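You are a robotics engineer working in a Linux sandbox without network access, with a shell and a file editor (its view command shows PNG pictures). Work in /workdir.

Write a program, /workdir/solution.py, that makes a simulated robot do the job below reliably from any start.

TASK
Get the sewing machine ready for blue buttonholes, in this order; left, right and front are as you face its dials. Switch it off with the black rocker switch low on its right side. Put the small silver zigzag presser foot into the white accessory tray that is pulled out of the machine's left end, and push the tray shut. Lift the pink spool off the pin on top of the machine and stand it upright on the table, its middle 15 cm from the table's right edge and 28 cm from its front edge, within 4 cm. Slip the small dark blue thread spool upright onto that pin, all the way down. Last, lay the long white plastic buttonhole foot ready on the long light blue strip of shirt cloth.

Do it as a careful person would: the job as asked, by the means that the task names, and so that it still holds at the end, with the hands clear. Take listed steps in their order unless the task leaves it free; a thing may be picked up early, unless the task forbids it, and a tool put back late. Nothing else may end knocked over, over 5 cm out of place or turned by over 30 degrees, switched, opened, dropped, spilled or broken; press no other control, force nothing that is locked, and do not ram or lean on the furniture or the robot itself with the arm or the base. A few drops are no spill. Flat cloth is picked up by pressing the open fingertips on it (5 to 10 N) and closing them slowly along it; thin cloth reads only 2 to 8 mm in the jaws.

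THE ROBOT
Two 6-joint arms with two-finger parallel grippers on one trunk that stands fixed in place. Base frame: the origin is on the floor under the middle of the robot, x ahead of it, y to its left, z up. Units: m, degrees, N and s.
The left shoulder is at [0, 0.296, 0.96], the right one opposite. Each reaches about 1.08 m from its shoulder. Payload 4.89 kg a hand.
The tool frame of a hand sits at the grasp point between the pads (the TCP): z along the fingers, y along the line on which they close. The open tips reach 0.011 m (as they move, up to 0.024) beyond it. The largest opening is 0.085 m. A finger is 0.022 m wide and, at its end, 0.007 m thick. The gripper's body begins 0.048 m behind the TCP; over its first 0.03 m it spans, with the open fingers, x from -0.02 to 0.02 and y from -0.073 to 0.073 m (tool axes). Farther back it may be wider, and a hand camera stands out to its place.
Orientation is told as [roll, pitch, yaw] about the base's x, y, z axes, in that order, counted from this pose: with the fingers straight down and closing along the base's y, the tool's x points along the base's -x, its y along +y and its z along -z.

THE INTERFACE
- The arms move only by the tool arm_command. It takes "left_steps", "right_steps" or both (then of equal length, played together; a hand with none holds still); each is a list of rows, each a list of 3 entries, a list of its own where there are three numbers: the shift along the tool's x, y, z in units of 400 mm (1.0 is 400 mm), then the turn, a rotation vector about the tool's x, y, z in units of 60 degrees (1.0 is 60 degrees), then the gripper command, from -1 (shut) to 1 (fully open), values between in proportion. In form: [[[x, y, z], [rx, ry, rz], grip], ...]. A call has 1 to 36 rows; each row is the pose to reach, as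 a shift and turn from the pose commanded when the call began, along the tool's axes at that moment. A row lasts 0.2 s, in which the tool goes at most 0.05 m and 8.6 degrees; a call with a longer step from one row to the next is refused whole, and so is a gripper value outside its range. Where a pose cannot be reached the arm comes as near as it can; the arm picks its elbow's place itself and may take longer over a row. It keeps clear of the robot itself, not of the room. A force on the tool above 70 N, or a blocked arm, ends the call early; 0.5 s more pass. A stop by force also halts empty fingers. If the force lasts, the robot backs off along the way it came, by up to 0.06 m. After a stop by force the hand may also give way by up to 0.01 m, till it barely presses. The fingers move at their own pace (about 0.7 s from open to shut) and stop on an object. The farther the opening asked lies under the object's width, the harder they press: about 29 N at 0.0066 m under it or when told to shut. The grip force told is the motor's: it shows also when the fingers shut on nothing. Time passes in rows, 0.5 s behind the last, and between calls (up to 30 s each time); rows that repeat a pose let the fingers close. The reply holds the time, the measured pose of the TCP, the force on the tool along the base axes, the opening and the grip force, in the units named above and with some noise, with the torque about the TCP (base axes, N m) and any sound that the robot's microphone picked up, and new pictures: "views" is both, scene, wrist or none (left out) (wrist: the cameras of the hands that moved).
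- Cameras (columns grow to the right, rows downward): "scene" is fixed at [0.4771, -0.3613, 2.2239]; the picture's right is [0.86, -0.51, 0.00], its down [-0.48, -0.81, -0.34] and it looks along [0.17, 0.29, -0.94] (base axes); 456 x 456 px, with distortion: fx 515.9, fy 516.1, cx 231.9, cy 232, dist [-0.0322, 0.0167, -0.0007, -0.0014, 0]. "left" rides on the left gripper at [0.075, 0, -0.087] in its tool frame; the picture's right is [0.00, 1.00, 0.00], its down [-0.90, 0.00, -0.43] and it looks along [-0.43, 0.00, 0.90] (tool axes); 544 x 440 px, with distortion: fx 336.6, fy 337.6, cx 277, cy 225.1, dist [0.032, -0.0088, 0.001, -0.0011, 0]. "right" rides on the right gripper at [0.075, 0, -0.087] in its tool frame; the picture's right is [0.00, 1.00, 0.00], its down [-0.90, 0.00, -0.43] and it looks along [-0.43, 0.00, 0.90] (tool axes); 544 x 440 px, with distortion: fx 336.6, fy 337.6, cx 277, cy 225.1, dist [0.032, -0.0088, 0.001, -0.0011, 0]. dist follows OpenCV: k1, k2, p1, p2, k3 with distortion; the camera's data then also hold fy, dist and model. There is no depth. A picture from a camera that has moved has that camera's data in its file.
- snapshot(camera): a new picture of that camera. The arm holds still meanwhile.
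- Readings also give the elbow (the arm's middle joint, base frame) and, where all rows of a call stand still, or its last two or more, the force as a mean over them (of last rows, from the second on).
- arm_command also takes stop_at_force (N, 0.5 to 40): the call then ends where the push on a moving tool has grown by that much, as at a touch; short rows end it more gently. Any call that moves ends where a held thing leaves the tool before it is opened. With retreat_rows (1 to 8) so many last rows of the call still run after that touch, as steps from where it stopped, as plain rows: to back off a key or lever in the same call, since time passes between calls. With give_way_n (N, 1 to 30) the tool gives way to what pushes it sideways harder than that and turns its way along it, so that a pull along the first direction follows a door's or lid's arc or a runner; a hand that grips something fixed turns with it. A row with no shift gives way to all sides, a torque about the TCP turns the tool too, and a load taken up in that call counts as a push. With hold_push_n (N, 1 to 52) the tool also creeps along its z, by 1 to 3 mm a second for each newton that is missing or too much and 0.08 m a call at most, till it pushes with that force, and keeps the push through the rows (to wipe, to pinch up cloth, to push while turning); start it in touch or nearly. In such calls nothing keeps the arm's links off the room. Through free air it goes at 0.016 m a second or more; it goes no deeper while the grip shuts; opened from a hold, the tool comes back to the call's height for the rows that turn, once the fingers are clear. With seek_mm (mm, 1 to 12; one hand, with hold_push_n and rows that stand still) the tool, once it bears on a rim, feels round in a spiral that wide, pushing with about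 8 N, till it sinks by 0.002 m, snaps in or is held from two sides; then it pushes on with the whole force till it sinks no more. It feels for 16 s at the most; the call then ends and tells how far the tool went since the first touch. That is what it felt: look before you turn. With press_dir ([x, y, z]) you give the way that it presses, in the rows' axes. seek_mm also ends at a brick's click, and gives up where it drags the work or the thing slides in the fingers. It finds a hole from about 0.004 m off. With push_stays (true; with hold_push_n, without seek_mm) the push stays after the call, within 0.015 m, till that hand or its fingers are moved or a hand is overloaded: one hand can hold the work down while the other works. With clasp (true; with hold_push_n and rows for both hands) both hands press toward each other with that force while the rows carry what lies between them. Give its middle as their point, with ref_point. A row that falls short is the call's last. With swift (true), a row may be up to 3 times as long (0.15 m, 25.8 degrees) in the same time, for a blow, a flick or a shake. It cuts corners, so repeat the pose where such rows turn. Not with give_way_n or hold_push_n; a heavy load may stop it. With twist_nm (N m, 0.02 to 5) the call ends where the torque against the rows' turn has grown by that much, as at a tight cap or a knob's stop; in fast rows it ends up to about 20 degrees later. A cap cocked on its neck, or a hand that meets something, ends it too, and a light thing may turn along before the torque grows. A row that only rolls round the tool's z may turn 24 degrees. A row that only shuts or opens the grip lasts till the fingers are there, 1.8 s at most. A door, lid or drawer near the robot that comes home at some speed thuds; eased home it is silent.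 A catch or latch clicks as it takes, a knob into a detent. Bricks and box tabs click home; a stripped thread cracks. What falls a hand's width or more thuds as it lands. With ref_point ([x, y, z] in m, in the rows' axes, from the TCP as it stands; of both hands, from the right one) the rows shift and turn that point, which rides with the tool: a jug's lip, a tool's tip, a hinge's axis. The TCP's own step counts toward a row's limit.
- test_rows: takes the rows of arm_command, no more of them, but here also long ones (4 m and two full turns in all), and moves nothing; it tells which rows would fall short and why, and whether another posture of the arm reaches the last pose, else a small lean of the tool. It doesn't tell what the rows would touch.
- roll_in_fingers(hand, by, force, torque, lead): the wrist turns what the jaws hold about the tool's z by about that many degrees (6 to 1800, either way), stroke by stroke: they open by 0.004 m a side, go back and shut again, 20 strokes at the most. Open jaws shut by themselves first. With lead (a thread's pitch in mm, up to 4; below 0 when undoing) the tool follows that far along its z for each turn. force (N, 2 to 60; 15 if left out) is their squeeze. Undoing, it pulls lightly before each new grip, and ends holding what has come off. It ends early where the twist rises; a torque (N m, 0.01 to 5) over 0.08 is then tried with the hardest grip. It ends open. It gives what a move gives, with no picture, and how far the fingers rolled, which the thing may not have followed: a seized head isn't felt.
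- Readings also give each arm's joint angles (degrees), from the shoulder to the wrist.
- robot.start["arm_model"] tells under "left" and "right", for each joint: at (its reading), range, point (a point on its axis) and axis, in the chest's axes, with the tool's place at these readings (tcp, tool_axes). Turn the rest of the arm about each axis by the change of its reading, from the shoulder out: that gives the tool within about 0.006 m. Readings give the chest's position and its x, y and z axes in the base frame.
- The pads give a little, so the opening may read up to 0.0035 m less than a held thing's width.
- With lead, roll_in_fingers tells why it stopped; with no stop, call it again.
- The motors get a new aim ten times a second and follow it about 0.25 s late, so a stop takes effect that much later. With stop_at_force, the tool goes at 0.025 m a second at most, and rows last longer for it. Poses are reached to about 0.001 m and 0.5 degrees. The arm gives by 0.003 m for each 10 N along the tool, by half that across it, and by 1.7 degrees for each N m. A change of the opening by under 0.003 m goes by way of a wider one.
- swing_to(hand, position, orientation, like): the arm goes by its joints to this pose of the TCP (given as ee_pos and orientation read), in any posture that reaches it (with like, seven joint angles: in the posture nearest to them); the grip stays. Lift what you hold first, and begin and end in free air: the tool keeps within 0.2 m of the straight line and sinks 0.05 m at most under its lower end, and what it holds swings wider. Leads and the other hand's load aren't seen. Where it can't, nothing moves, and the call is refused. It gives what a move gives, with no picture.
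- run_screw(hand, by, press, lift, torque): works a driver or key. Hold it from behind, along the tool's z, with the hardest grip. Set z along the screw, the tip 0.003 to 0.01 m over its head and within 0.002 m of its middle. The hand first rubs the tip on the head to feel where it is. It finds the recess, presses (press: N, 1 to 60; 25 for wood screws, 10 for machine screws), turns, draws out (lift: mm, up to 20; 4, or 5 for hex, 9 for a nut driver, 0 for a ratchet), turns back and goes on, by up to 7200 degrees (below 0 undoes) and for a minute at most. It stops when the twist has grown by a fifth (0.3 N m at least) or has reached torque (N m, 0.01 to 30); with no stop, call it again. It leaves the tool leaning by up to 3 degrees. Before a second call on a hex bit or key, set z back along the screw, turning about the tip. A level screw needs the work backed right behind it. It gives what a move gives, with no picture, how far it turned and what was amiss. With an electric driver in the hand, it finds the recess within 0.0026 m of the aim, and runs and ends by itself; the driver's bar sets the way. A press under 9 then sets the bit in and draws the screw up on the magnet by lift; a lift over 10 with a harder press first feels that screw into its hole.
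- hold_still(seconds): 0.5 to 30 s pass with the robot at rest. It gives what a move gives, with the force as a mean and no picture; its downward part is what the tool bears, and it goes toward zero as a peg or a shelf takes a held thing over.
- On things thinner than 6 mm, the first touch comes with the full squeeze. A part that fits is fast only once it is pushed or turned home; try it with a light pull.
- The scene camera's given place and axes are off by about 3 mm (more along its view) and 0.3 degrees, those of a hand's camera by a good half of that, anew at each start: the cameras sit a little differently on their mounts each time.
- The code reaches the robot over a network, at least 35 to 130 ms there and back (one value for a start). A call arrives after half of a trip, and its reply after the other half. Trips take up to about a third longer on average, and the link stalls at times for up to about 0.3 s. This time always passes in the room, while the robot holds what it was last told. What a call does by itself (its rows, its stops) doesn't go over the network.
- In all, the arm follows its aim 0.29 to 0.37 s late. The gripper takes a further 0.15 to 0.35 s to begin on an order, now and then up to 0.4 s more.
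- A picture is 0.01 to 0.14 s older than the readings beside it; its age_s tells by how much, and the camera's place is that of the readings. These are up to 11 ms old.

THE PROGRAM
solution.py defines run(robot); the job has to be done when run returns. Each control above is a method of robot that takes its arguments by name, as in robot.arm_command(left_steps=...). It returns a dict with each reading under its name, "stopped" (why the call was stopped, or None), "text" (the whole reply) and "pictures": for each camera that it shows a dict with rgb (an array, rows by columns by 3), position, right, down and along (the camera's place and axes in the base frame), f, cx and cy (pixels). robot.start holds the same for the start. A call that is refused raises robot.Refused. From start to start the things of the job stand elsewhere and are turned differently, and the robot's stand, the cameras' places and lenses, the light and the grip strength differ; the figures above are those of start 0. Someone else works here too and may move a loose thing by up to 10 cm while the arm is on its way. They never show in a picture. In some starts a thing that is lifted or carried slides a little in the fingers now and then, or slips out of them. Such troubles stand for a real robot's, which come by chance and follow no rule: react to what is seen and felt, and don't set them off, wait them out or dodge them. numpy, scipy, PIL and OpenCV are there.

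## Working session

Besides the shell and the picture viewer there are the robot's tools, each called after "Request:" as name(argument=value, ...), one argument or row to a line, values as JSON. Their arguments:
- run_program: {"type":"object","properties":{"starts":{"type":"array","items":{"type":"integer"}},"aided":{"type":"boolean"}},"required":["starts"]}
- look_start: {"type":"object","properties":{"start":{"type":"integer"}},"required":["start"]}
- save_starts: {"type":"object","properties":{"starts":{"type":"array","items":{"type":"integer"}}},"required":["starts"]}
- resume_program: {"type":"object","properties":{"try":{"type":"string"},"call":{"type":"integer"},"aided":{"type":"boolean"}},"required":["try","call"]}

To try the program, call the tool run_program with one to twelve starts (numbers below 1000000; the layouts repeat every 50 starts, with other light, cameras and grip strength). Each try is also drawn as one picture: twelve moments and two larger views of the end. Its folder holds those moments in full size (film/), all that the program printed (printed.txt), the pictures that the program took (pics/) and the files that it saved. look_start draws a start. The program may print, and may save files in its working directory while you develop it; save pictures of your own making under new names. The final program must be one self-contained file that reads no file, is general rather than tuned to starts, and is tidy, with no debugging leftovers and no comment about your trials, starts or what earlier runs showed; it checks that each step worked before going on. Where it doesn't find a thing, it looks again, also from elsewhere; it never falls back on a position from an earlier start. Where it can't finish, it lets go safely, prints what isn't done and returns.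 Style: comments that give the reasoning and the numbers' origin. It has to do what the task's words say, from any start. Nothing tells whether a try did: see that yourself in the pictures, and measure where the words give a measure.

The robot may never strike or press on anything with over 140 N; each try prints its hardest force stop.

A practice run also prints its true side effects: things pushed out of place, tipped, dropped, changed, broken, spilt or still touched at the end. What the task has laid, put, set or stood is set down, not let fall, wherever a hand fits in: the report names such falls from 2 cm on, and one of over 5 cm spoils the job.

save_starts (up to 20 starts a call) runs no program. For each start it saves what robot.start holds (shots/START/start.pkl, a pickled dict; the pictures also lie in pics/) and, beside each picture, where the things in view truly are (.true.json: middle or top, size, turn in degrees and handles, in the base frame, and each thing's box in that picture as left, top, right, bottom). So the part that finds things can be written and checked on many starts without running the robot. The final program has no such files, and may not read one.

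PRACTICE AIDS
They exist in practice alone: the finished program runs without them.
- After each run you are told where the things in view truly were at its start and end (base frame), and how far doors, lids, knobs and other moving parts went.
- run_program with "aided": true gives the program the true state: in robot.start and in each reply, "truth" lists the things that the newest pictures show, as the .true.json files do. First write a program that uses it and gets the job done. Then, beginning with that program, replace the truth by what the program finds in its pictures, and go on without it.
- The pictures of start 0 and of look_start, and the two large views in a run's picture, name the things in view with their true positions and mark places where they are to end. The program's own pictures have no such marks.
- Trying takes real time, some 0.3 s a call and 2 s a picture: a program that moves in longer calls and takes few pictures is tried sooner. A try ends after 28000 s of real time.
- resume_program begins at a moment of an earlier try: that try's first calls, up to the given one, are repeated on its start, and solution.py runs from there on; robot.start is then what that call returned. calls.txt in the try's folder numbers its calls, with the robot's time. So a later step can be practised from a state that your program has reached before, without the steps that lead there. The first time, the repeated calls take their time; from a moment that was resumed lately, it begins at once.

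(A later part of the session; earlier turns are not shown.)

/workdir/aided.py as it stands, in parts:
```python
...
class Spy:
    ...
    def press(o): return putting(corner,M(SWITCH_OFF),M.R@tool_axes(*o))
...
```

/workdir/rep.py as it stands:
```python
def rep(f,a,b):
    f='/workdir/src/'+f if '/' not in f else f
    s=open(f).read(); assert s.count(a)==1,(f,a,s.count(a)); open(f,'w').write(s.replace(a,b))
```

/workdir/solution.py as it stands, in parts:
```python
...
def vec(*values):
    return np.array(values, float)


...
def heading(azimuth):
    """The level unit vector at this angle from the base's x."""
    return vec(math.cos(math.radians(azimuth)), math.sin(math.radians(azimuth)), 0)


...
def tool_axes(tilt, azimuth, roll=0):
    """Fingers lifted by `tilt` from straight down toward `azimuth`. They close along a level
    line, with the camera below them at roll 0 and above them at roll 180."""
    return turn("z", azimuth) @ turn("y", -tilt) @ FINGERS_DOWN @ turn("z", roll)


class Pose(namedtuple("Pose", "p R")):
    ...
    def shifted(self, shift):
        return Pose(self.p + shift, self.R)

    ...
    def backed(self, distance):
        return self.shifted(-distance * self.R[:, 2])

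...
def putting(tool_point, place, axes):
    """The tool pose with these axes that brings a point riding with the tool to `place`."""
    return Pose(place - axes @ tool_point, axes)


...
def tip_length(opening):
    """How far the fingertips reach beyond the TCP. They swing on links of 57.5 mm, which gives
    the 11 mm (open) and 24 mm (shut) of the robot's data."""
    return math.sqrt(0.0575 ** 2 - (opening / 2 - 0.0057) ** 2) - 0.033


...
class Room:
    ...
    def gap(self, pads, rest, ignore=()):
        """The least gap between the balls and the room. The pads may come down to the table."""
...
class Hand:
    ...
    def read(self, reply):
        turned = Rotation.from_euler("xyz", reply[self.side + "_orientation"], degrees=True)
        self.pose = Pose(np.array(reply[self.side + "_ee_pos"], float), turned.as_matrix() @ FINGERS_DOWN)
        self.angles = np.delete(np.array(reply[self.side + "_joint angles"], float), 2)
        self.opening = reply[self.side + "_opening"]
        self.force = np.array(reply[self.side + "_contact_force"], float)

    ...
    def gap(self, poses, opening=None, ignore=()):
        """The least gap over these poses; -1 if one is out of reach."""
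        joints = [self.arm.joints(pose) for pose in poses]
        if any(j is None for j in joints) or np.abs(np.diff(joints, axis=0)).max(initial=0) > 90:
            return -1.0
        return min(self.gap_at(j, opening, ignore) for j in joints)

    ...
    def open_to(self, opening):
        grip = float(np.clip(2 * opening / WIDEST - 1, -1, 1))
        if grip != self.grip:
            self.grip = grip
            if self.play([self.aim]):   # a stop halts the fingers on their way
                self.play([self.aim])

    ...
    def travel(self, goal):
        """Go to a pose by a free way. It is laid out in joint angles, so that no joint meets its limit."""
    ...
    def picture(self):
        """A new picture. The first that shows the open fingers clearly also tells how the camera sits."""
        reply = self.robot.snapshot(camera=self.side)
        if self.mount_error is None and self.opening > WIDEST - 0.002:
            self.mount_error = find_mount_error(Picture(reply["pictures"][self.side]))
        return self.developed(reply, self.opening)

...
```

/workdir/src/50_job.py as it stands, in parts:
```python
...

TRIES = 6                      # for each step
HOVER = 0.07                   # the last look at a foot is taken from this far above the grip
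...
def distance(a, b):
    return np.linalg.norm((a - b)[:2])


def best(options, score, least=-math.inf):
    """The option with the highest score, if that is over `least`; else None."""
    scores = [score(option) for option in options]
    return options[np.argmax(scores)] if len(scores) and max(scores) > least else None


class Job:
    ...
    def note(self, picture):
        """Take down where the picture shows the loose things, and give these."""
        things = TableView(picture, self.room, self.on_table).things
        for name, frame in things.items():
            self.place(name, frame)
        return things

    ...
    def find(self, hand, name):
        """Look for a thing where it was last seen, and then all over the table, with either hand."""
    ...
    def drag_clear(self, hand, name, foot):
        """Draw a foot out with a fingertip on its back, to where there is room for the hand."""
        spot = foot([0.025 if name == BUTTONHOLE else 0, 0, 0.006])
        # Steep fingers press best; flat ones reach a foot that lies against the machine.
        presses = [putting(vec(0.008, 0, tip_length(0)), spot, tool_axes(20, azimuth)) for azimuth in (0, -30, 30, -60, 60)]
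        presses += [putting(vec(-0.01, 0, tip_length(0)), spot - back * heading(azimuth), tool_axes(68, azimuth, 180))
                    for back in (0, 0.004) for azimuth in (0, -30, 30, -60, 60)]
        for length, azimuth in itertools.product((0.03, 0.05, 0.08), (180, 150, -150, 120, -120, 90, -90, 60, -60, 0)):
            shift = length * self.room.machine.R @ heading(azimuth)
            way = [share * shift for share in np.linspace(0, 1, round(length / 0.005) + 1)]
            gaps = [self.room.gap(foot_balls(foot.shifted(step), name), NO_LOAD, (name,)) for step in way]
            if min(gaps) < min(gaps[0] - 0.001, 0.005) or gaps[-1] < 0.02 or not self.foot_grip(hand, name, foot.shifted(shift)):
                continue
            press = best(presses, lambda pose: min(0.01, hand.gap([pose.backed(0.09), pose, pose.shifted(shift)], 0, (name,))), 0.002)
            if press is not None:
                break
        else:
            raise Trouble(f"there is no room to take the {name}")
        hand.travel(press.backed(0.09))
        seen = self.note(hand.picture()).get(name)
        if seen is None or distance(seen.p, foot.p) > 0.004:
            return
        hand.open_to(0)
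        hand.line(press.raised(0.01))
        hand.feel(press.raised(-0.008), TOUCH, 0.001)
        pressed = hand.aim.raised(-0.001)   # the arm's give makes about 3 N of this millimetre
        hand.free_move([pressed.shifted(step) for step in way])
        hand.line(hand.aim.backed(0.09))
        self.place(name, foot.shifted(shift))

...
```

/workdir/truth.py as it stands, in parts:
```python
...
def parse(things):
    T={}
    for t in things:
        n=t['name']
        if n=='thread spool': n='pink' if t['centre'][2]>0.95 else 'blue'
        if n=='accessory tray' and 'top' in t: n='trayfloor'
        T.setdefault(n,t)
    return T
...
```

```bash
cd /workdir; sed -n 283,497p src/50_job.py
```

```text
                return picture, hand.aim, machine.shifted(machine.R @ vec(tray[0], tray[1] - TRAY_TRAVEL, 0))
        raise Trouble("the tray is not to be seen")

    def stow_zigzag_foot(self):
        hand = self.use(self.left)
        if self.empty_tray is None:
            self.empty_tray = self.look_at_tray()
        elif self.foot_in_tray():
            return
        if self.room.tray_out < TRAY_TRAVEL - 0.015:
            raise Trouble("the tray is not pulled out")
        tray = self.empty_tray[2]
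        self.take_foot(hand, ZIGZAG)
        held = hand.held
        hand.line(hand.aim.raised(LOW))
        # The hand fits only between the machine's head and the tray's end cap, closing along the tray
        # and nearly upright; it leans back as little as the reach asks for.
        over, inside, down = TRAY_TOP_Z + 0.014, BIN_FLOOR_Z + 0.04, BIN_FLOOR_Z + 0.02

        def at(x, tilt, roll, z):
            return putting(held.p, tray([x, 0.303, z]), tray.R @ tool_axes(tilt, 0, roll))

        def score(option):
            gap = hand.gap([at(*option, z) for z in (over, inside, down + 0.003)], hand.opening + 0.005)
            return min(gap, 0.002) - 1e-5 * option[1] - 0.01 * abs(option[0] - np.mean(BIN_X))

        option = best(list(itertools.product((-0.043, -0.041, -0.039, -0.037), range(0, 19, 3), (0, 180))), score, -0.005)
        if option is None:
            raise Trouble("the tray is out of reach")
        # It is hoisted far enough in front of the tray for the hand to fit in there, should it slip. The bin's
        # back wall is low. So it goes straight on down, a little off the front cover, and is lined up only there.
        routes = [[(x, y, TABLE_Z + LOW), (x, y, over)] for x in (-0.14, -0.17) for y in (0.3, 0.26, 0.34)]
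        hand.hoist(self.free_ways(hand, routes, at(*option, over)), at(*option, over))
        hand.line(at(*option, inside).shifted(0.004 * tray.R[:, 0]))
        hand.settle(at(*option, inside), 0.001)
        hand.feel(at(*option, BIN_FLOOR_Z - 0.003), 3, 0.002)
        if hand.pose(held.p)[2] > down + 0.004:
            raise Trouble("the zigzag foot did not go down into the tray")
        hand.line(hand.aim.raised(0.001))
        hand.let_go(hand.opening + 0.006)
        hand.line(at(*option, over + 0.01))
        if not self.foot_in_tray():
            raise Trouble("the zigzag foot does not show in the tray")

    def foot_in_tray(self):
        empty, viewpoint, tray = self.empty_tray
        self.left.travel(viewpoint)
        self.left.open_to(WIDEST)
        # The foot covers 5 cm2, of which some may be hidden or as grey as the bin.
        if bin_change(empty, self.left.picture(), tray) > 1e-4:
            self.on_table.discard(ZIGZAG)
        return ZIGZAG not in self.on_table

    def shut_tray(self):
        """Push the middle of the end cap, below its grip, with one corner of the shut fingers."""
        hand, machine = self.use(self.left), self.room.machine
        corner, end = vec(-FINGER_HALF_WIDTH, -FINGER_THICKNESS, tip_length(0)), TRAY_SHUT_Y + self.room.tray_out

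        def at(azimuth, y):
            return putting(corner, machine([-0.035, y, 0.81]), machine.R @ tool_axes(45, azimuth))

        azimuth = best((-80, -65, -50, -35), lambda a: min(0.01, hand.gap(
            [at(a, end + 0.025).raised(0.06), at(a, end + 0.025), at(a, TRAY_SHUT_Y)], 0, ("tray",))), 0)
        if azimuth is None:
            raise Trouble("the tray's end is out of reach")
        hand.open_to(0)
        hand.travel(at(azimuth, end + 0.025).raised(0.06))
        hand.line(at(azimuth, end + 0.025))
        hand.feel(at(azimuth, TRAY_SHUT_Y - 0.009), 15, 0.004)   # it slides at a few newtons
        self.room.tray_out = machine.local(hand.pose(corner))[1] - TRAY_SHUT_Y
        hand.line(at(azimuth, TRAY_SHUT_Y + self.room.tray_out + 0.05))
        self.look_at_tray()
        if self.room.tray_out > 0.003:
            raise Trouble("the tray has not gone all the way in")

    def lay_buttonhole_foot(self):
        foot, cloth = (self.seen.get(name) or self.find(self.use(self.left), name) for name in (BUTTONHOLE, CLOTH))
        hand = self.use(max((self.left, self.right), key=lambda hand: (
            hand.gap([Pose(cloth.p + 0.02 * UP, FINGERS_DOWN)], ignore=("other arm",)) > 0,
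            self.foot_grip(hand, BUTTONHOLE, foot) is not None, -distance(hand.arm.shoulder @ hand.arm.mirror, foot.p))))
        self.find(hand, CLOTH)
        self.take_foot(hand, BUTTONHOLE)
        hand.line(hand.aim.raised(LOW))
        cloth = self.seen[CLOTH]
        # With its guide the foot reaches from -72 to 54 mm, so its own middle goes 9 mm past the strip's.
        ends = [cloth @ level_pose(0, 0, 0.002, flip) @ level_pose(0.009, 0, 0, 0) @ hand.held.inverse() for flip in (0, 180)]
        ends = sorted((end for end in ends if hand.gap([end, end.raised(HOVER)], ignore=("other arm",)) > 0), key=hand.effort)
        if not ends:
            raise Trouble("the strip of cloth is out of reach")
        self.lay_foot(hand, ends[hand.carry_low([end.raised(LOW) for end in ends])])
        cloth, foot = self.find(hand, CLOTH), self.find(hand, BUTTONHOLE)
        if np.any(np.abs(cloth.local(foot_balls(foot, BUTTONHOLE)[:, :3])[:, :2]) > CLOTH_SIZE / 2 - 0.008):
            raise Trouble("the buttonhole foot is not wholly on the strip")

    # ----- the spools -----

    def pin_grip(self):
        """The hand for the spools, and its grip on a spool that sits on the pin."""
        seat = self.room.machine.raised(PIN_SEAT_Z)

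        def score(option):
            hand, azimuth, tilt = option
            grip = spool_grip(seat, azimuth, tilt)
            gap = hand.gap([grip, grip.raised(0.07), before(grip)], WIDEST, ("pin", "other arm"))
            if gap < 0.002:
                return -1
            # Keep the elbow bent and the roll off its limit, so that there is room for corrections.
            angles = hand.arm.joints(grip.raised(0.07))
            return (1000 * min(gap, 0.01) + min(angles[2], 50) / 5 + min(175 - abs(angles[5]), 15) / 3
                    + 5 * (angles[4] < 90) + 4 * (hand is self.right) + (60 - tilt) / 2)

        option = best(list(itertools.product((self.right, self.left), range(-90, 91, 5), SPOOL_TILTS)), score, 0)
        if option is None:
            raise Trouble("the pin is out of reach")
        self.spool_hand, azimuth, self.spool_tilt = option
        return self.use(self.spool_hand), spool_grip(seat, azimuth, self.spool_tilt)

    def table_grips(self, hand, name, spool, tilt):
        """The free grips on a spool that stands on the table, each with a score."""
        grips = []
        for azimuth in range(-130, 131, 10):
            grip = spool_grip(spool, azimuth, tilt)
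            gap = hand.gap([grip, grip.raised(0.05), before(grip)], SPOOL_OPENING, (name, "other arm"))
            if gap > 0.003:   # a millimetre of room weighs as much as 20 degrees of joint travel
                grips.append((min(gap, 0.012) - 5e-5 * hand.effort(before(grip)), grip))
        return grips

    def shut_on_spool(self, hand, name, held, width=SPOOL_WIDTH):
        hand.open_to(0)
        if abs(hand.opening - width) > 0.005:
            raise Trouble(f"the fingers missed the {name}")
        hand.hold(name, held)
        self.room.things.pop(name, None)
        self.fallen.discard(name)

    def grip_spool(self, hand, name, spool, grip):
        """Come down round the spool and shut the fingers, if it is still there then."""
        hand.open_to(SPOOL_OPENING)
        hand.line(grip.raised(0.045))
        touched = hand.feel(grip, TOUCH, 0.005)
        there = None if touched else seek_flange(hand.picture(), spool, 0.005)
        if there is None:
            raise Trouble(f"the {name} is not between the fingers")
        hand.settle(grip.shifted((there.p - spool.p) * [1, 1, 0]), 0.0012)
        self.shut_on_spool(hand, name, grip.inverse() @ spool)

    def take_spool(self, hand, name, spool=None):
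        """Lift a spool off the table."""
        for _ in range(2 * TRIES):
            spool = spool or self.find(hand, name)
            if lean(spool) > 45:
                spool = self.stand_up(name, spool)
                self.use(hand)
            grips = self.table_grips(hand, name, spool, self.spool_tilt)
            if not grips:
                self.shift_spool(name, spool)
                spool = None
                continue
            grip = max(grips, key=lambda option: option[0])[1]
            # It may have been moved meanwhile: go on only if it is seen again from right above it.
            hand.open_to(WIDEST)
            hand.travel(before(grip))
            aimed, spool = spool, self.note(hand.picture()).get(name)
            if spool and distance(spool.p, aimed.p) < 0.006 and lean(spool) < 45:
                break
        else:
            raise Trouble(f"the {name} is not where it was seen")
        self.grip_spool(hand, name, spool, grip.shifted(spool.p - aimed.p))
        hand.line(hand.aim.raised(LOW))

    def measure_held(self, hand):
        """See how the spool sits in the fingers now. Tells whether that could be made out."""
        for _ in range(2):
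            spool = fit_held_spool(hand.picture(), hand.pose @ hand.held, hand.holding)
            if spool is not None:
                hand.hold(hand.holding, hand.pose.inverse() @ spool)
                return True
            hand.line(hand.aim.raised(0.01).backed(0.01))   # another background
        return False

    def room_at(self, place):
        return self.room.gap(spool_balls(level_pose(*place, 0)), NO_LOAD)

    def spare_places(self, near):
        """Places on the bare table between the cloth and the machine where the hand that serves the pin
        can take a spool; the roomy and near ones first."""
        places = self.room.table(grid(np.arange(0.17, 0.32, 0.035), np.arange(0.08, 0.45, 0.04), TABLE_Z)).reshape(-1, 3)
        for place in sorted(places, key=lambda place: 0.1 * distance(place, near) - min(self.room_at(place), 0.07)):
            if len(self.table_grips(self.spool_hand, None, level_pose(*place, 0), self.spool_tilt)) > 2:
                yield place

    def standing_place(self, hand):
        """Where the held spool is to be stood, and the grip there. The pink goes to its own place if it can."""
        name, goal = hand.holding, self.room.table(PINK_PLACE)
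        tilt = float(np.clip(180 - lean(hand.held), SPOOL_TILTS[0], FALLEN_TILTS[-1]))

        def merit(place):
            return min(0.045, self.room_at(place)) - 0.6 * distance(place, goal)

        # Of the 4 cm that the task allows, up to 2.4 serve to leave room round the other things.
        round_goal = sorted([goal] + [place for r in (0.008, 0.016, 0.024) for place in ring(goal, r)], key=merit, reverse=True)
        groups = [round_goal[:9], round_goal[9:]] if name == PINK else []
        for group in itertools.chain(groups, ([place] for place in self.spare_places(hand.pose.p))):
            options = [(score + 0.3 * merit(place), place, grip) for place in group if self.room_at(place) > 0.002
                       for score, grip in self.table_grips(hand, name, level_pose(*place, 0), tilt)]
            if options:
                return max(options, key=lambda option: option[0])[1:]
        raise Trouble(f"there is no room to stand the {name}")

    def stand_spool(self, hand):
        """Stand the held spool on the table, and give its frame as it is seen afterwards."""
        name = hand.holding
        place, grip = self.standing_place(hand)
        if lean(hand.aim @ hand.held) > 45:
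            hand.carry_high(grip.raised(HOVER))
```

```bash
cd /workdir; cat src/25_room.py; cat mk.sh; cat ev.sh; cat spy.py; cat e10.py; cat e0.py; cat t24.py
```

```text
# ---------------------------------------------------------------------------------------------
# The workplace
# ---------------------------------------------------------------------------------------------
# The machine's frame has its origin on the floor under the spool pin, x toward the machine's back
# and y to its left. The table's frame lies on the floor under its front right corner, with the
# same directions. So z is the height above the floor in both.

TABLE_Z = 0.76
PIN_SEAT_Z, PIN_TIP_Z, PIN_RADIUS = 1.054, 1.114, 0.0025
SWITCH_OFF = vec(-0.046, -0.0765, 0.8115)   # the middle of the rocker's lower half, marked O
TRAY_TRAVEL = 0.1
TRAY_TOP_Z, BIN_FLOOR_Z = 0.845, 0.782
TRAY_SHUT_Y = 0.285                         # the tray's end face
BIN_X, BIN_Y = (-0.062, -0.02), (0.241, 0.335)   # pulled out

TOP_X, TOP_Y = (-0.085, 0.03), (-0.072, 0.222)   # the machine's flat top, round the pin

SPOOL_RADIUS, SPOOL_HEIGHT = 0.015, 0.054
SPOOL_MIDDLE = SPOOL_HEIGHT / 2 * UP
FLANGE, HOLE_RADIUS = 0.002, 0.0039

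MACHINE_BOXES = np.array([
    [*TOP_X, *TOP_Y, 0.915, 1.052],                     # head
    [-0.085, 0.03, -0.072, 0.205, TABLE_Z, 0.915],      # pillar, needle and presser bar
    [-0.105, -0.08, -0.055, 0.16, 0.855, 1.035],        # dials
    [-0.089, -0.08, 0.16, 0.215, 0.93, 0.99],           # keys
    [-0.097, 0.03, -0.072, 0.222, TABLE_Z, 0.845],      # bed
    [-0.097, 0.025, 0.2, 0.29, TABLE_Z, 0.78],          # base plate
    [-0.063, 0.023, 0.2, 0.236, TABLE_Z, TRAY_TOP_Z],   # free arm
    [-0.065, 0.02, -0.1, -0.07, 0.955, 1.04],           # hand wheel
    [-0.052, -0.036, -0.04, -0.015, 1.05, 1.075],       # bobbin winder
    [-0.012, 0.008, 0.09, 0.15, 1.05, 1.068],           # thread guides
    [-0.012, 0.06, -0.16, -0.07, 0.4, 0.826],           # leads
    [0.28, 1.0, -2.0, 2.0, 0.0, 3.0],                   # back wall
    [-2.0, 1.0, -2.0, -0.78, 0.0, 3.0],                 # side wall
    [0.03, 0.3, 0.29, 1.5, 1.3, 1.4],                   # shelf
    [0.15, 0.3, 0.42, 0.62, 0.9, 1.3],                  # lamp
    [0.11, 0.3, 0.24, 1.5, TABLE_Z, 0.9],               # thread rack and jars
    [-0.25, 0.3, 0.58, 1.5, TABLE_Z, 0.8],              # other sewing things
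])
TRAY_BOXES = np.array([                                 # pulled out
    [-0.092, -0.0625, 0.221, 0.385, TABLE_Z, TRAY_TOP_Z],   # front cover
    [-0.092, 0.018, 0.335, 0.389, TABLE_Z, TRAY_TOP_Z],     # end cap with its grip
    [-0.02, -0.016, 0.236, 0.34, TABLE_Z, 0.806],           # the bin's back wall
])
TABLE_BOX = np.array([[-0.56, 0.28, -0.08, 1.6, 0.65, TABLE_Z]])
ROBOT_BOXES = np.array([[-0.15, 0.17, -0.56, 0.56, 0.0, 0.8], [-0.15, 0.02, -0.05, 0.05, 0.8, 2.0]])   # plate, mast
BASE = level_pose(0, 0, 0, 0)


class Room:
    """What the arms have to keep clear of."""

    def __init__(self):
        self.machine = None   # the frames, once they are found
        self.table = None
        self.tray_out = TRAY_TRAVEL
        self.pin_radius = SPOOL_RADIUS   # with what is on it
        self.things = {}      # balls (x, y, z, radius) round the loose things, by name

    def boxes(self, ignore=()):
        tray = TRAY_BOXES + (self.tray_out - TRAY_TRAVEL) * vec(0, 0, 1, 1, 0, 0)
        pin = np.r_[self.pin_radius * vec(-1, 1, -1, 1), PIN_SEAT_Z, PIN_TIP_Z]
        return np.vstack([MACHINE_BOXES] + [box for name, box in (("tray", tray), ("pin", pin)) if name not in ignore])

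    def gap(self, pads, rest, ignore=()):
        """The least gap between the balls and the room. The pads may come down to the table."""
        if self.machine is None:
            return 1.0
        balls = np.vstack([pads, rest])
        gaps = [box_gaps(balls, self.boxes(ignore), self.machine).min(), box_gaps(rest, TABLE_BOX, self.machine).min(initial=1)]
        gaps += [ball_gaps(balls, thing).min() for name, thing in self.things.items() if name not in ignore]
        return min(gaps)

    def in_sight(self, eye, points):
        """Which of the points the machine does not hide from `eye`."""
        eye = self.machine.local(eye)
        rays = self.machine.local(points) - eye
        rays[rays == 0] = 1e-9
        clear = np.ones(points.shape[:-1], bool)
        for box in self.boxes():
            low, high = (box[0::2] - eye) / rays, (box[1::2] - eye) / rays
            clear &= np.minimum(low, high).max(axis=-1).clip(min=0) > np.maximum(low, high).min(axis=-1).clip(max=1)
        return clear


# usage: mk.sh exp.py [start]  -> solution.py for practice
cat src/[0-9]*.py > solution.py
python3 - "$2" >> solution.py <<'P'
import pickle,sys
if sys.argv[1]:
    s=pickle.load(open(f'/workdir/shots/{sys.argv[1]}/start.pkl','rb'))
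    print('\nSTART0=',repr({k:s[k] for k in('arm_model','chest position')}))
P
cat spy.py $1 >> solution.py
# ev.sh before after dirs...
B=$1; A=$2; shift; shift
for d in "$@"; do if grep -q "^Trouble\|^Stopped" $d/spy.txt; then echo "== $d"; sed 's/  */ /g' $d/spy.txt | grep -v "snapshot" | sed 's/stopped in row \([0-9]*\) ([a-z]* hand):/row \1/; s/; the commanded pose.* / /' | cut -c1-190 | grep -B$B -A$A "^Trouble\|^Stopped"; fi; done
# ---- development only ----
import pickle,sys,time,traceback
LOG=[]
_print=print
def print(*a):
    t=' '.join(map(str,a))
    with open('spy.txt','a') as f: f.write(t+'\n')
    if not t.startswith(' '): _print(t[:200])
def _where():
    return '/'.join(f.name for f in traceback.extract_stack() if hasattr(Job,f.name) and f.name not in('attempt','__init__','note','use'))
class Spy:
    def __init__(s,robot):
        s.r=robot; s.start={**globals().get('START0',{}),**robot.start}; s.Refused=robot.Refused; s.T={}; s.take(robot.start); s.n=0; s.last={}; s.job=None
    def take(s,r):
        th=r.get('truth')
        if isinstance(th,dict): th=th['things']
        s.now=th
        for t in th or []:
            n=t['name']
            if n=='thread spool':
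                s.T['spools']=[u for u in th if u['name']==n]; continue
            if n=='accessory tray' and 'top' in t: n='trayfloor'
            s.T[n]=t
    def arm_command(s,**k):
        r=s.r.arm_command(**k); s.n+=1; h='left' if 'left_steps' in k else 'right'
        extra=[l for l in r['text'].split('\n') if not l.startswith(('left_','right_','time_s','chest'))]
        st=(r['stopped'] or ''); st='TOUCH' if 'as much as was asked' in st else st[:110]
        print(' ',s.n,r['time_s'],h[0],len(k[h+'_steps']),*[f'{a[:4]}={b}' for a,b in k.items() if 'steps' not in a and 'dir' not in a],r[h+'_ee_pos'],r[h+'_orientation'],'F',r[h+'_contact_force'],'w',r[h+'_opening'],st,*[l for l in extra if 'heard' in l or 'seek' in l or 'felt' in l or 'short' in l],_where().split('/')[-1])
        s.watch(r)
        s.last[h]={k:v for k,v in r.items() if k.startswith(h)}
        return r
    def watch(s,r):
        th=r.get('truth') or []
        if isinstance(th,dict): th=th['things']
        old=s.__dict__.setdefault('old',{})
        for n in ('zigzag presser foot','white buttonhole foot','shirt placket strip','thread spool'):
            now=[(t['centre'],t.get('tilt')) for t in th if t['name']==n and abs(t['centre'][2]-.799)>.001]
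            for c,tl in now:
                far=min(np.linalg.norm(np.array(c)-r[h+'_ee_pos']) for h in('left','right') if h+'_ee_pos' in r)
                if n in old and old[n] and len(old[n])>=len(now) and min(np.linalg.norm(np.array(c)-o[0]) for o in old[n])>.004 and far>.05: print('   ! MOVED',n,old[n],'->',c,tl)
            if len(now)>=len(old.get(n,[])): old[n]=now
    def test_rows(s,**k):
        r=s.r.test_rows(**k); s.n+=1
        if 'every row' not in r['text']: print(' ',s.n,'TEST',r['text'][:250])
        return r
    def snapshot(s,camera):
        r=s.r.snapshot(camera=camera); s.n+=1; s.take(r); j=s.job; tag=_where() or s.tag
        LOG.append(dict(n=s.n,camera=camera,tag=tag,truth=s.now,last=s.last.get(camera,{k:v for k,v in s.start.items() if k.startswith(camera)}),
             machine=j and j.room.machine and tuple(j.room.machine),table=j and j.room.table and tuple(j.room.table),tray_out=j and j.room.tray_out,on_table=j and set(j.on_table)))
        pickle.dump(LOG,open('log.pkl','wb'))
        print(' ',s.n,'snapshot',camera,tag)
        return r
    tag=''
def _r(v):
    if isinstance(v,Pose): return f'P{v.p.round(4).tolist()} yaw {v.yaw:.1f} lean {np.degrees(v.R[:2,2]).round(1).tolist()}'
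    if isinstance(v,np.ndarray): return str(v.round(4).tolist())
    if isinstance(v,(tuple,list)): return '('+', '.join(_r(x) for x in v)+')'
    if isinstance(v,dict): return '{'+', '.join(f'{k}: {_r(x)}' for k,x in v.items())+'}'
    return str(v)
def _trace(name):
    f=globals()[name]
    def g(*a,**k):
        t=time.process_time(); v=f(*a,**k); print('   =',name,_r(v),f'{time.process_time()-t:.1f}s'); return v
    globals()[name]=g
for _n in('find_mount_error','fit_machine','find_table','find_rocker','find_tray','bin_change','fit_held_spool','label_contrast'): _trace(_n)
NAMES={ZIGZAG:'zigzag presser foot',BUTTONHOLE:'white buttonhole foot',CLOTH:'shirt placket strip'}
ORACLE=set()
_note=Job.note
def note(self,picture):
    t0=time.process_time(); things=_note(self,picture); spy=self.left.robot; out=[]
    for name in self.on_table:
        ts=[t for t in spy.now or [] if t['name']==NAMES.get(name,'thread spool') and t['centre'][2]<.9]
        f=things.get(name)
        if name in ORACLE and ts and picture.shows(np.array(ts[0]['centre'])):
            things[name]=level_pose(*ts[0]['centre'][:2],TABLE_Z,ts[0]['yaw']-90); self.place(name,things[name])
        if f is None: out.append(f'{name[:4]} -'+('?' if ts else '')); continue
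        if not ts: out.append(f'{name[:4]} {f.p[:2].round(4)} {f.yaw:.0f}'+' LYING'*(lean(f)>45)); continue
        mid=f(SPOOL_MIDDLE) if name in THREAD_RADIUS else f.p
        t=min(ts,key=lambda t:distance(np.array(t['centre']),f.p))
        out.append(f"{name[:4]} {f.p[:2].round(3)} err {((mid-t['centre'])[:2]*1000).round(1)}"+(f" LYING {azimuth_of(f.R[:,2]):.0f} (tilt {t['tilt']})" if lean(f)>45 else f" tilt {t['tilt']}" if t.get('tilt') else '')+(f" {(f.yaw-t['yaw']+180)%180-90:.0f}" if name in BODY else ''))
    print('   = note',' | '.join(sorted(out)),f'{time.process_time()-t0:.1f}s')
    return things
Job.note=note
_init=Job.__init__
def init(self,robot): _init(self,robot); robot.job=self
Job.__init__=init
_run=run
def run(robot): _run(Spy(robot))
# practice only: let things go in mid-carry, to try the recovery
DROP=[ZIGZAG,PINK,BLUE]
_ac=Spy.arm_command
def arm_command(s,**k):
    side='left' if 'left_steps' in k else 'right'; h=getattr(s.job,side); rows=k[side+'_steps']
    if h.holding in DROP and len(rows)>=8 and 'stop_at_force' not in k and _where().split('/')[0] in('stow_zigzag_foot','stand_pink_spool','mount_blue_spool'):
        DROP.remove(h.holding); rng=np.random.default_rng(int(s.job.room.machine.p[0]*1e7)+len(DROP)); at=int(rng.integers(0,len(rows)-1))
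        wide=2*(h.opening+.008)/WIDEST-1
        print('DROP',h.holding,at,'of',len(rows))
        _ac(s,**{side+'_steps':[[a,b,g if i<at else wide] for i,(a,b,g) in enumerate(rows[:at+4])]})
        r=dict(_ac(s,**{side+'_steps':[[[0,0,0],[0,0,0],-1]]})); r['stopped']='the held thing left the tool'
        s.snapshot(camera='scene'); M=s.job.room.machine
        print('   LANDED',[(t['name'][:6],M.local(t['centre']).round(3).tolist(),t.get('tilt')) for t in s.now or [] if t['name'] in('thread spool','zigzag presser foot')])
        return r
    return _ac(s,**k)
Spy.arm_command=arm_command

from dev import *
import pickle
m=into(globals())
class Fake:
    def __init__(s,st): s.start=st
def job_for(k):
    st=pickle.load(open(f'shots/{k}/start.pkl','rb')); j=Job(Fake(st)); T={}
    for f in glob.glob(f'shots/{k}/pics/*.true.json'):
        t=json.load(open(f)); t=t['things'] if isinstance(t,dict) else t
        for u in t:
            n=u['name']
            if n=='thread spool': n='pink' if u['centre'][2]>1.05 else 'blue' if u['centre'][2]<.79 else 'x'
            T.setdefault(n,u)
    px,py=T['pink']['centre'][:2]; r=j.room
    r.machine=level_pose(px,py,0,0); r.table=r.machine.shifted(vec(-.515,-.074,0))
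    for n,t in((ZIGZAG,'zigzag presser foot'),(BUTTONHOLE,'white buttonhole foot'),(BLUE,'blue'),(CLOTH,'shirt placket strip')):
        if t in T: j.place(n,level_pose(*T[t]['centre'][:2],TABLE_Z,T[t].get('yaw',90)-90))
    for h in(j.left,j.right): h.angles=vec(-20,-20,95,75,90,-20); h.pose=h.aim=h.arm.chain(h.angles)[0]
    return j
if __name__=='__main__':
  for k in (0,1,2,4,9,18,21,25,26,34):
    j=job_for(k); h=j.left; foot=j.seen.get(ZIGZAG); g=foot and j.foot_grip(h,ZIGZAG,foot); out=[]
    fl=None if g is None else int((g.inverse()@foot).p[0]<0)
    j.room.things.pop(ZIGZAG,None); tray=j.room.machine
    for sgn in(1,-1):
        held=Pose(vec(.005*sgn,0,.0237),FINGERS_DOWN@turn('z',0 if sgn>0 else 180)); h.hold(ZIGZAG,held); h.opening=.016
        over, inside, down = TRAY_TOP_Z + 0.02, BIN_FLOOR_Z + 0.04, BIN_FLOOR_Z + 0.02
        at=lambda x,tilt,az,z: putting(held.p, tray([x, 0.303, z]), tray.R @ tool_axes(tilt, 0, az))
        G=lambda o:h.gap([at(*o, z) for z in (over, inside, down + 0.003)], .021)
        o=best(list(itertools.product((-0.043, -0.041, -0.039, -0.037), range(0, 19, 3), (0,180))),lambda o:min(G(o),.002)-1e-5*o[1]-.01*abs(o[0]+.041),-.005)
        out.append(o and (o,round(G(o)*1000,1),round(h.gap([at(*o,z).shifted(vec(.004,0,0)) for z in(inside,)])*1000,1),int(h.arm.joints(at(*o,over))[5])))
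    print(k,j.room.machine.p[:2].round(2),'flip',fl,*out)
```

```bash
cd /workdir; cat rep.py; python3 - <<'P'
from rep import rep
rep('50_job.py','''        presses = [putting(vec(0.008, 0, tip_length(0)), spot, tool_axes(20, azimuth)) for azimuth in (0, -30, 30, -60, 60)]
        presses += [putting(vec(-0.01, 0, tip_length(0)), spot - back * heading(azimuth), tool_axes(68, azimuth, 180))
                    for back in (0, 0.004) for azimuth in (0, -30, 30, -60, 60)]
''','''        steep = [putting(vec(0.008, 0, tip_length(0)), spot, tool_axes(20, azimuth)) for azimuth in (0, -30, 30, -60, 60)]
        flat = [putting(vec(-0.01, 0, tip_length(0)), spot - back * heading(azimuth), tool_axes(68, azimuth, 180))
                for back in (0, 0.004) for azimuth in (0, -30, 30, -60, 60)]

        def room(press):
            return min(0.01, hand.gap([press.backed(0.09), press, press.shifted(shift)], 0, (name,)))

''')
rep('50_job.py','''            press = best(presses, lambda pose: min(0.01, hand.gap([pose.backed(0.09), pose, pose.shifted(shift)], 0, (name,))), 0.002)
''','''            press = best(steep, room, 0.002) or best(flat, room, 0.002)
''')
rep('50_job.py','''        hand.travel(press.backed(0.09))
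        seen = self.note(hand.picture()).get(name)
        if seen is None or distance(seen.p, foot.p) > 0.004:
            return
        hand.open_to(0)
''','''        hand.travel(press.backed(0.09))
        seen = self.note(hand.picture()).get(name) or self.find(hand, name)
        if distance(seen.p, foot.p) > 0.004:   # it has been moved meanwhile
            return
        hand.travel(press.backed(0.09))
        hand.open_to(0)
''')
rep('50_job.py','TRIES = 6 ','TRIES = 8 ')
P
bash mk.sh e0.py; python3 -c "import ast;ast.parse(open('solution.py').read())"; ls runs | tail -5
```

```text
def rep(f,a,b):
    f='/workdir/src/'+f if '/' not in f else f
    s=open(f).read(); assert s.count(a)==1,(f,a,s.count(a)); open(f,'w').write(s.replace(a,b))
030_start2
030_start3
030_start5
030_start6
030_start7
```

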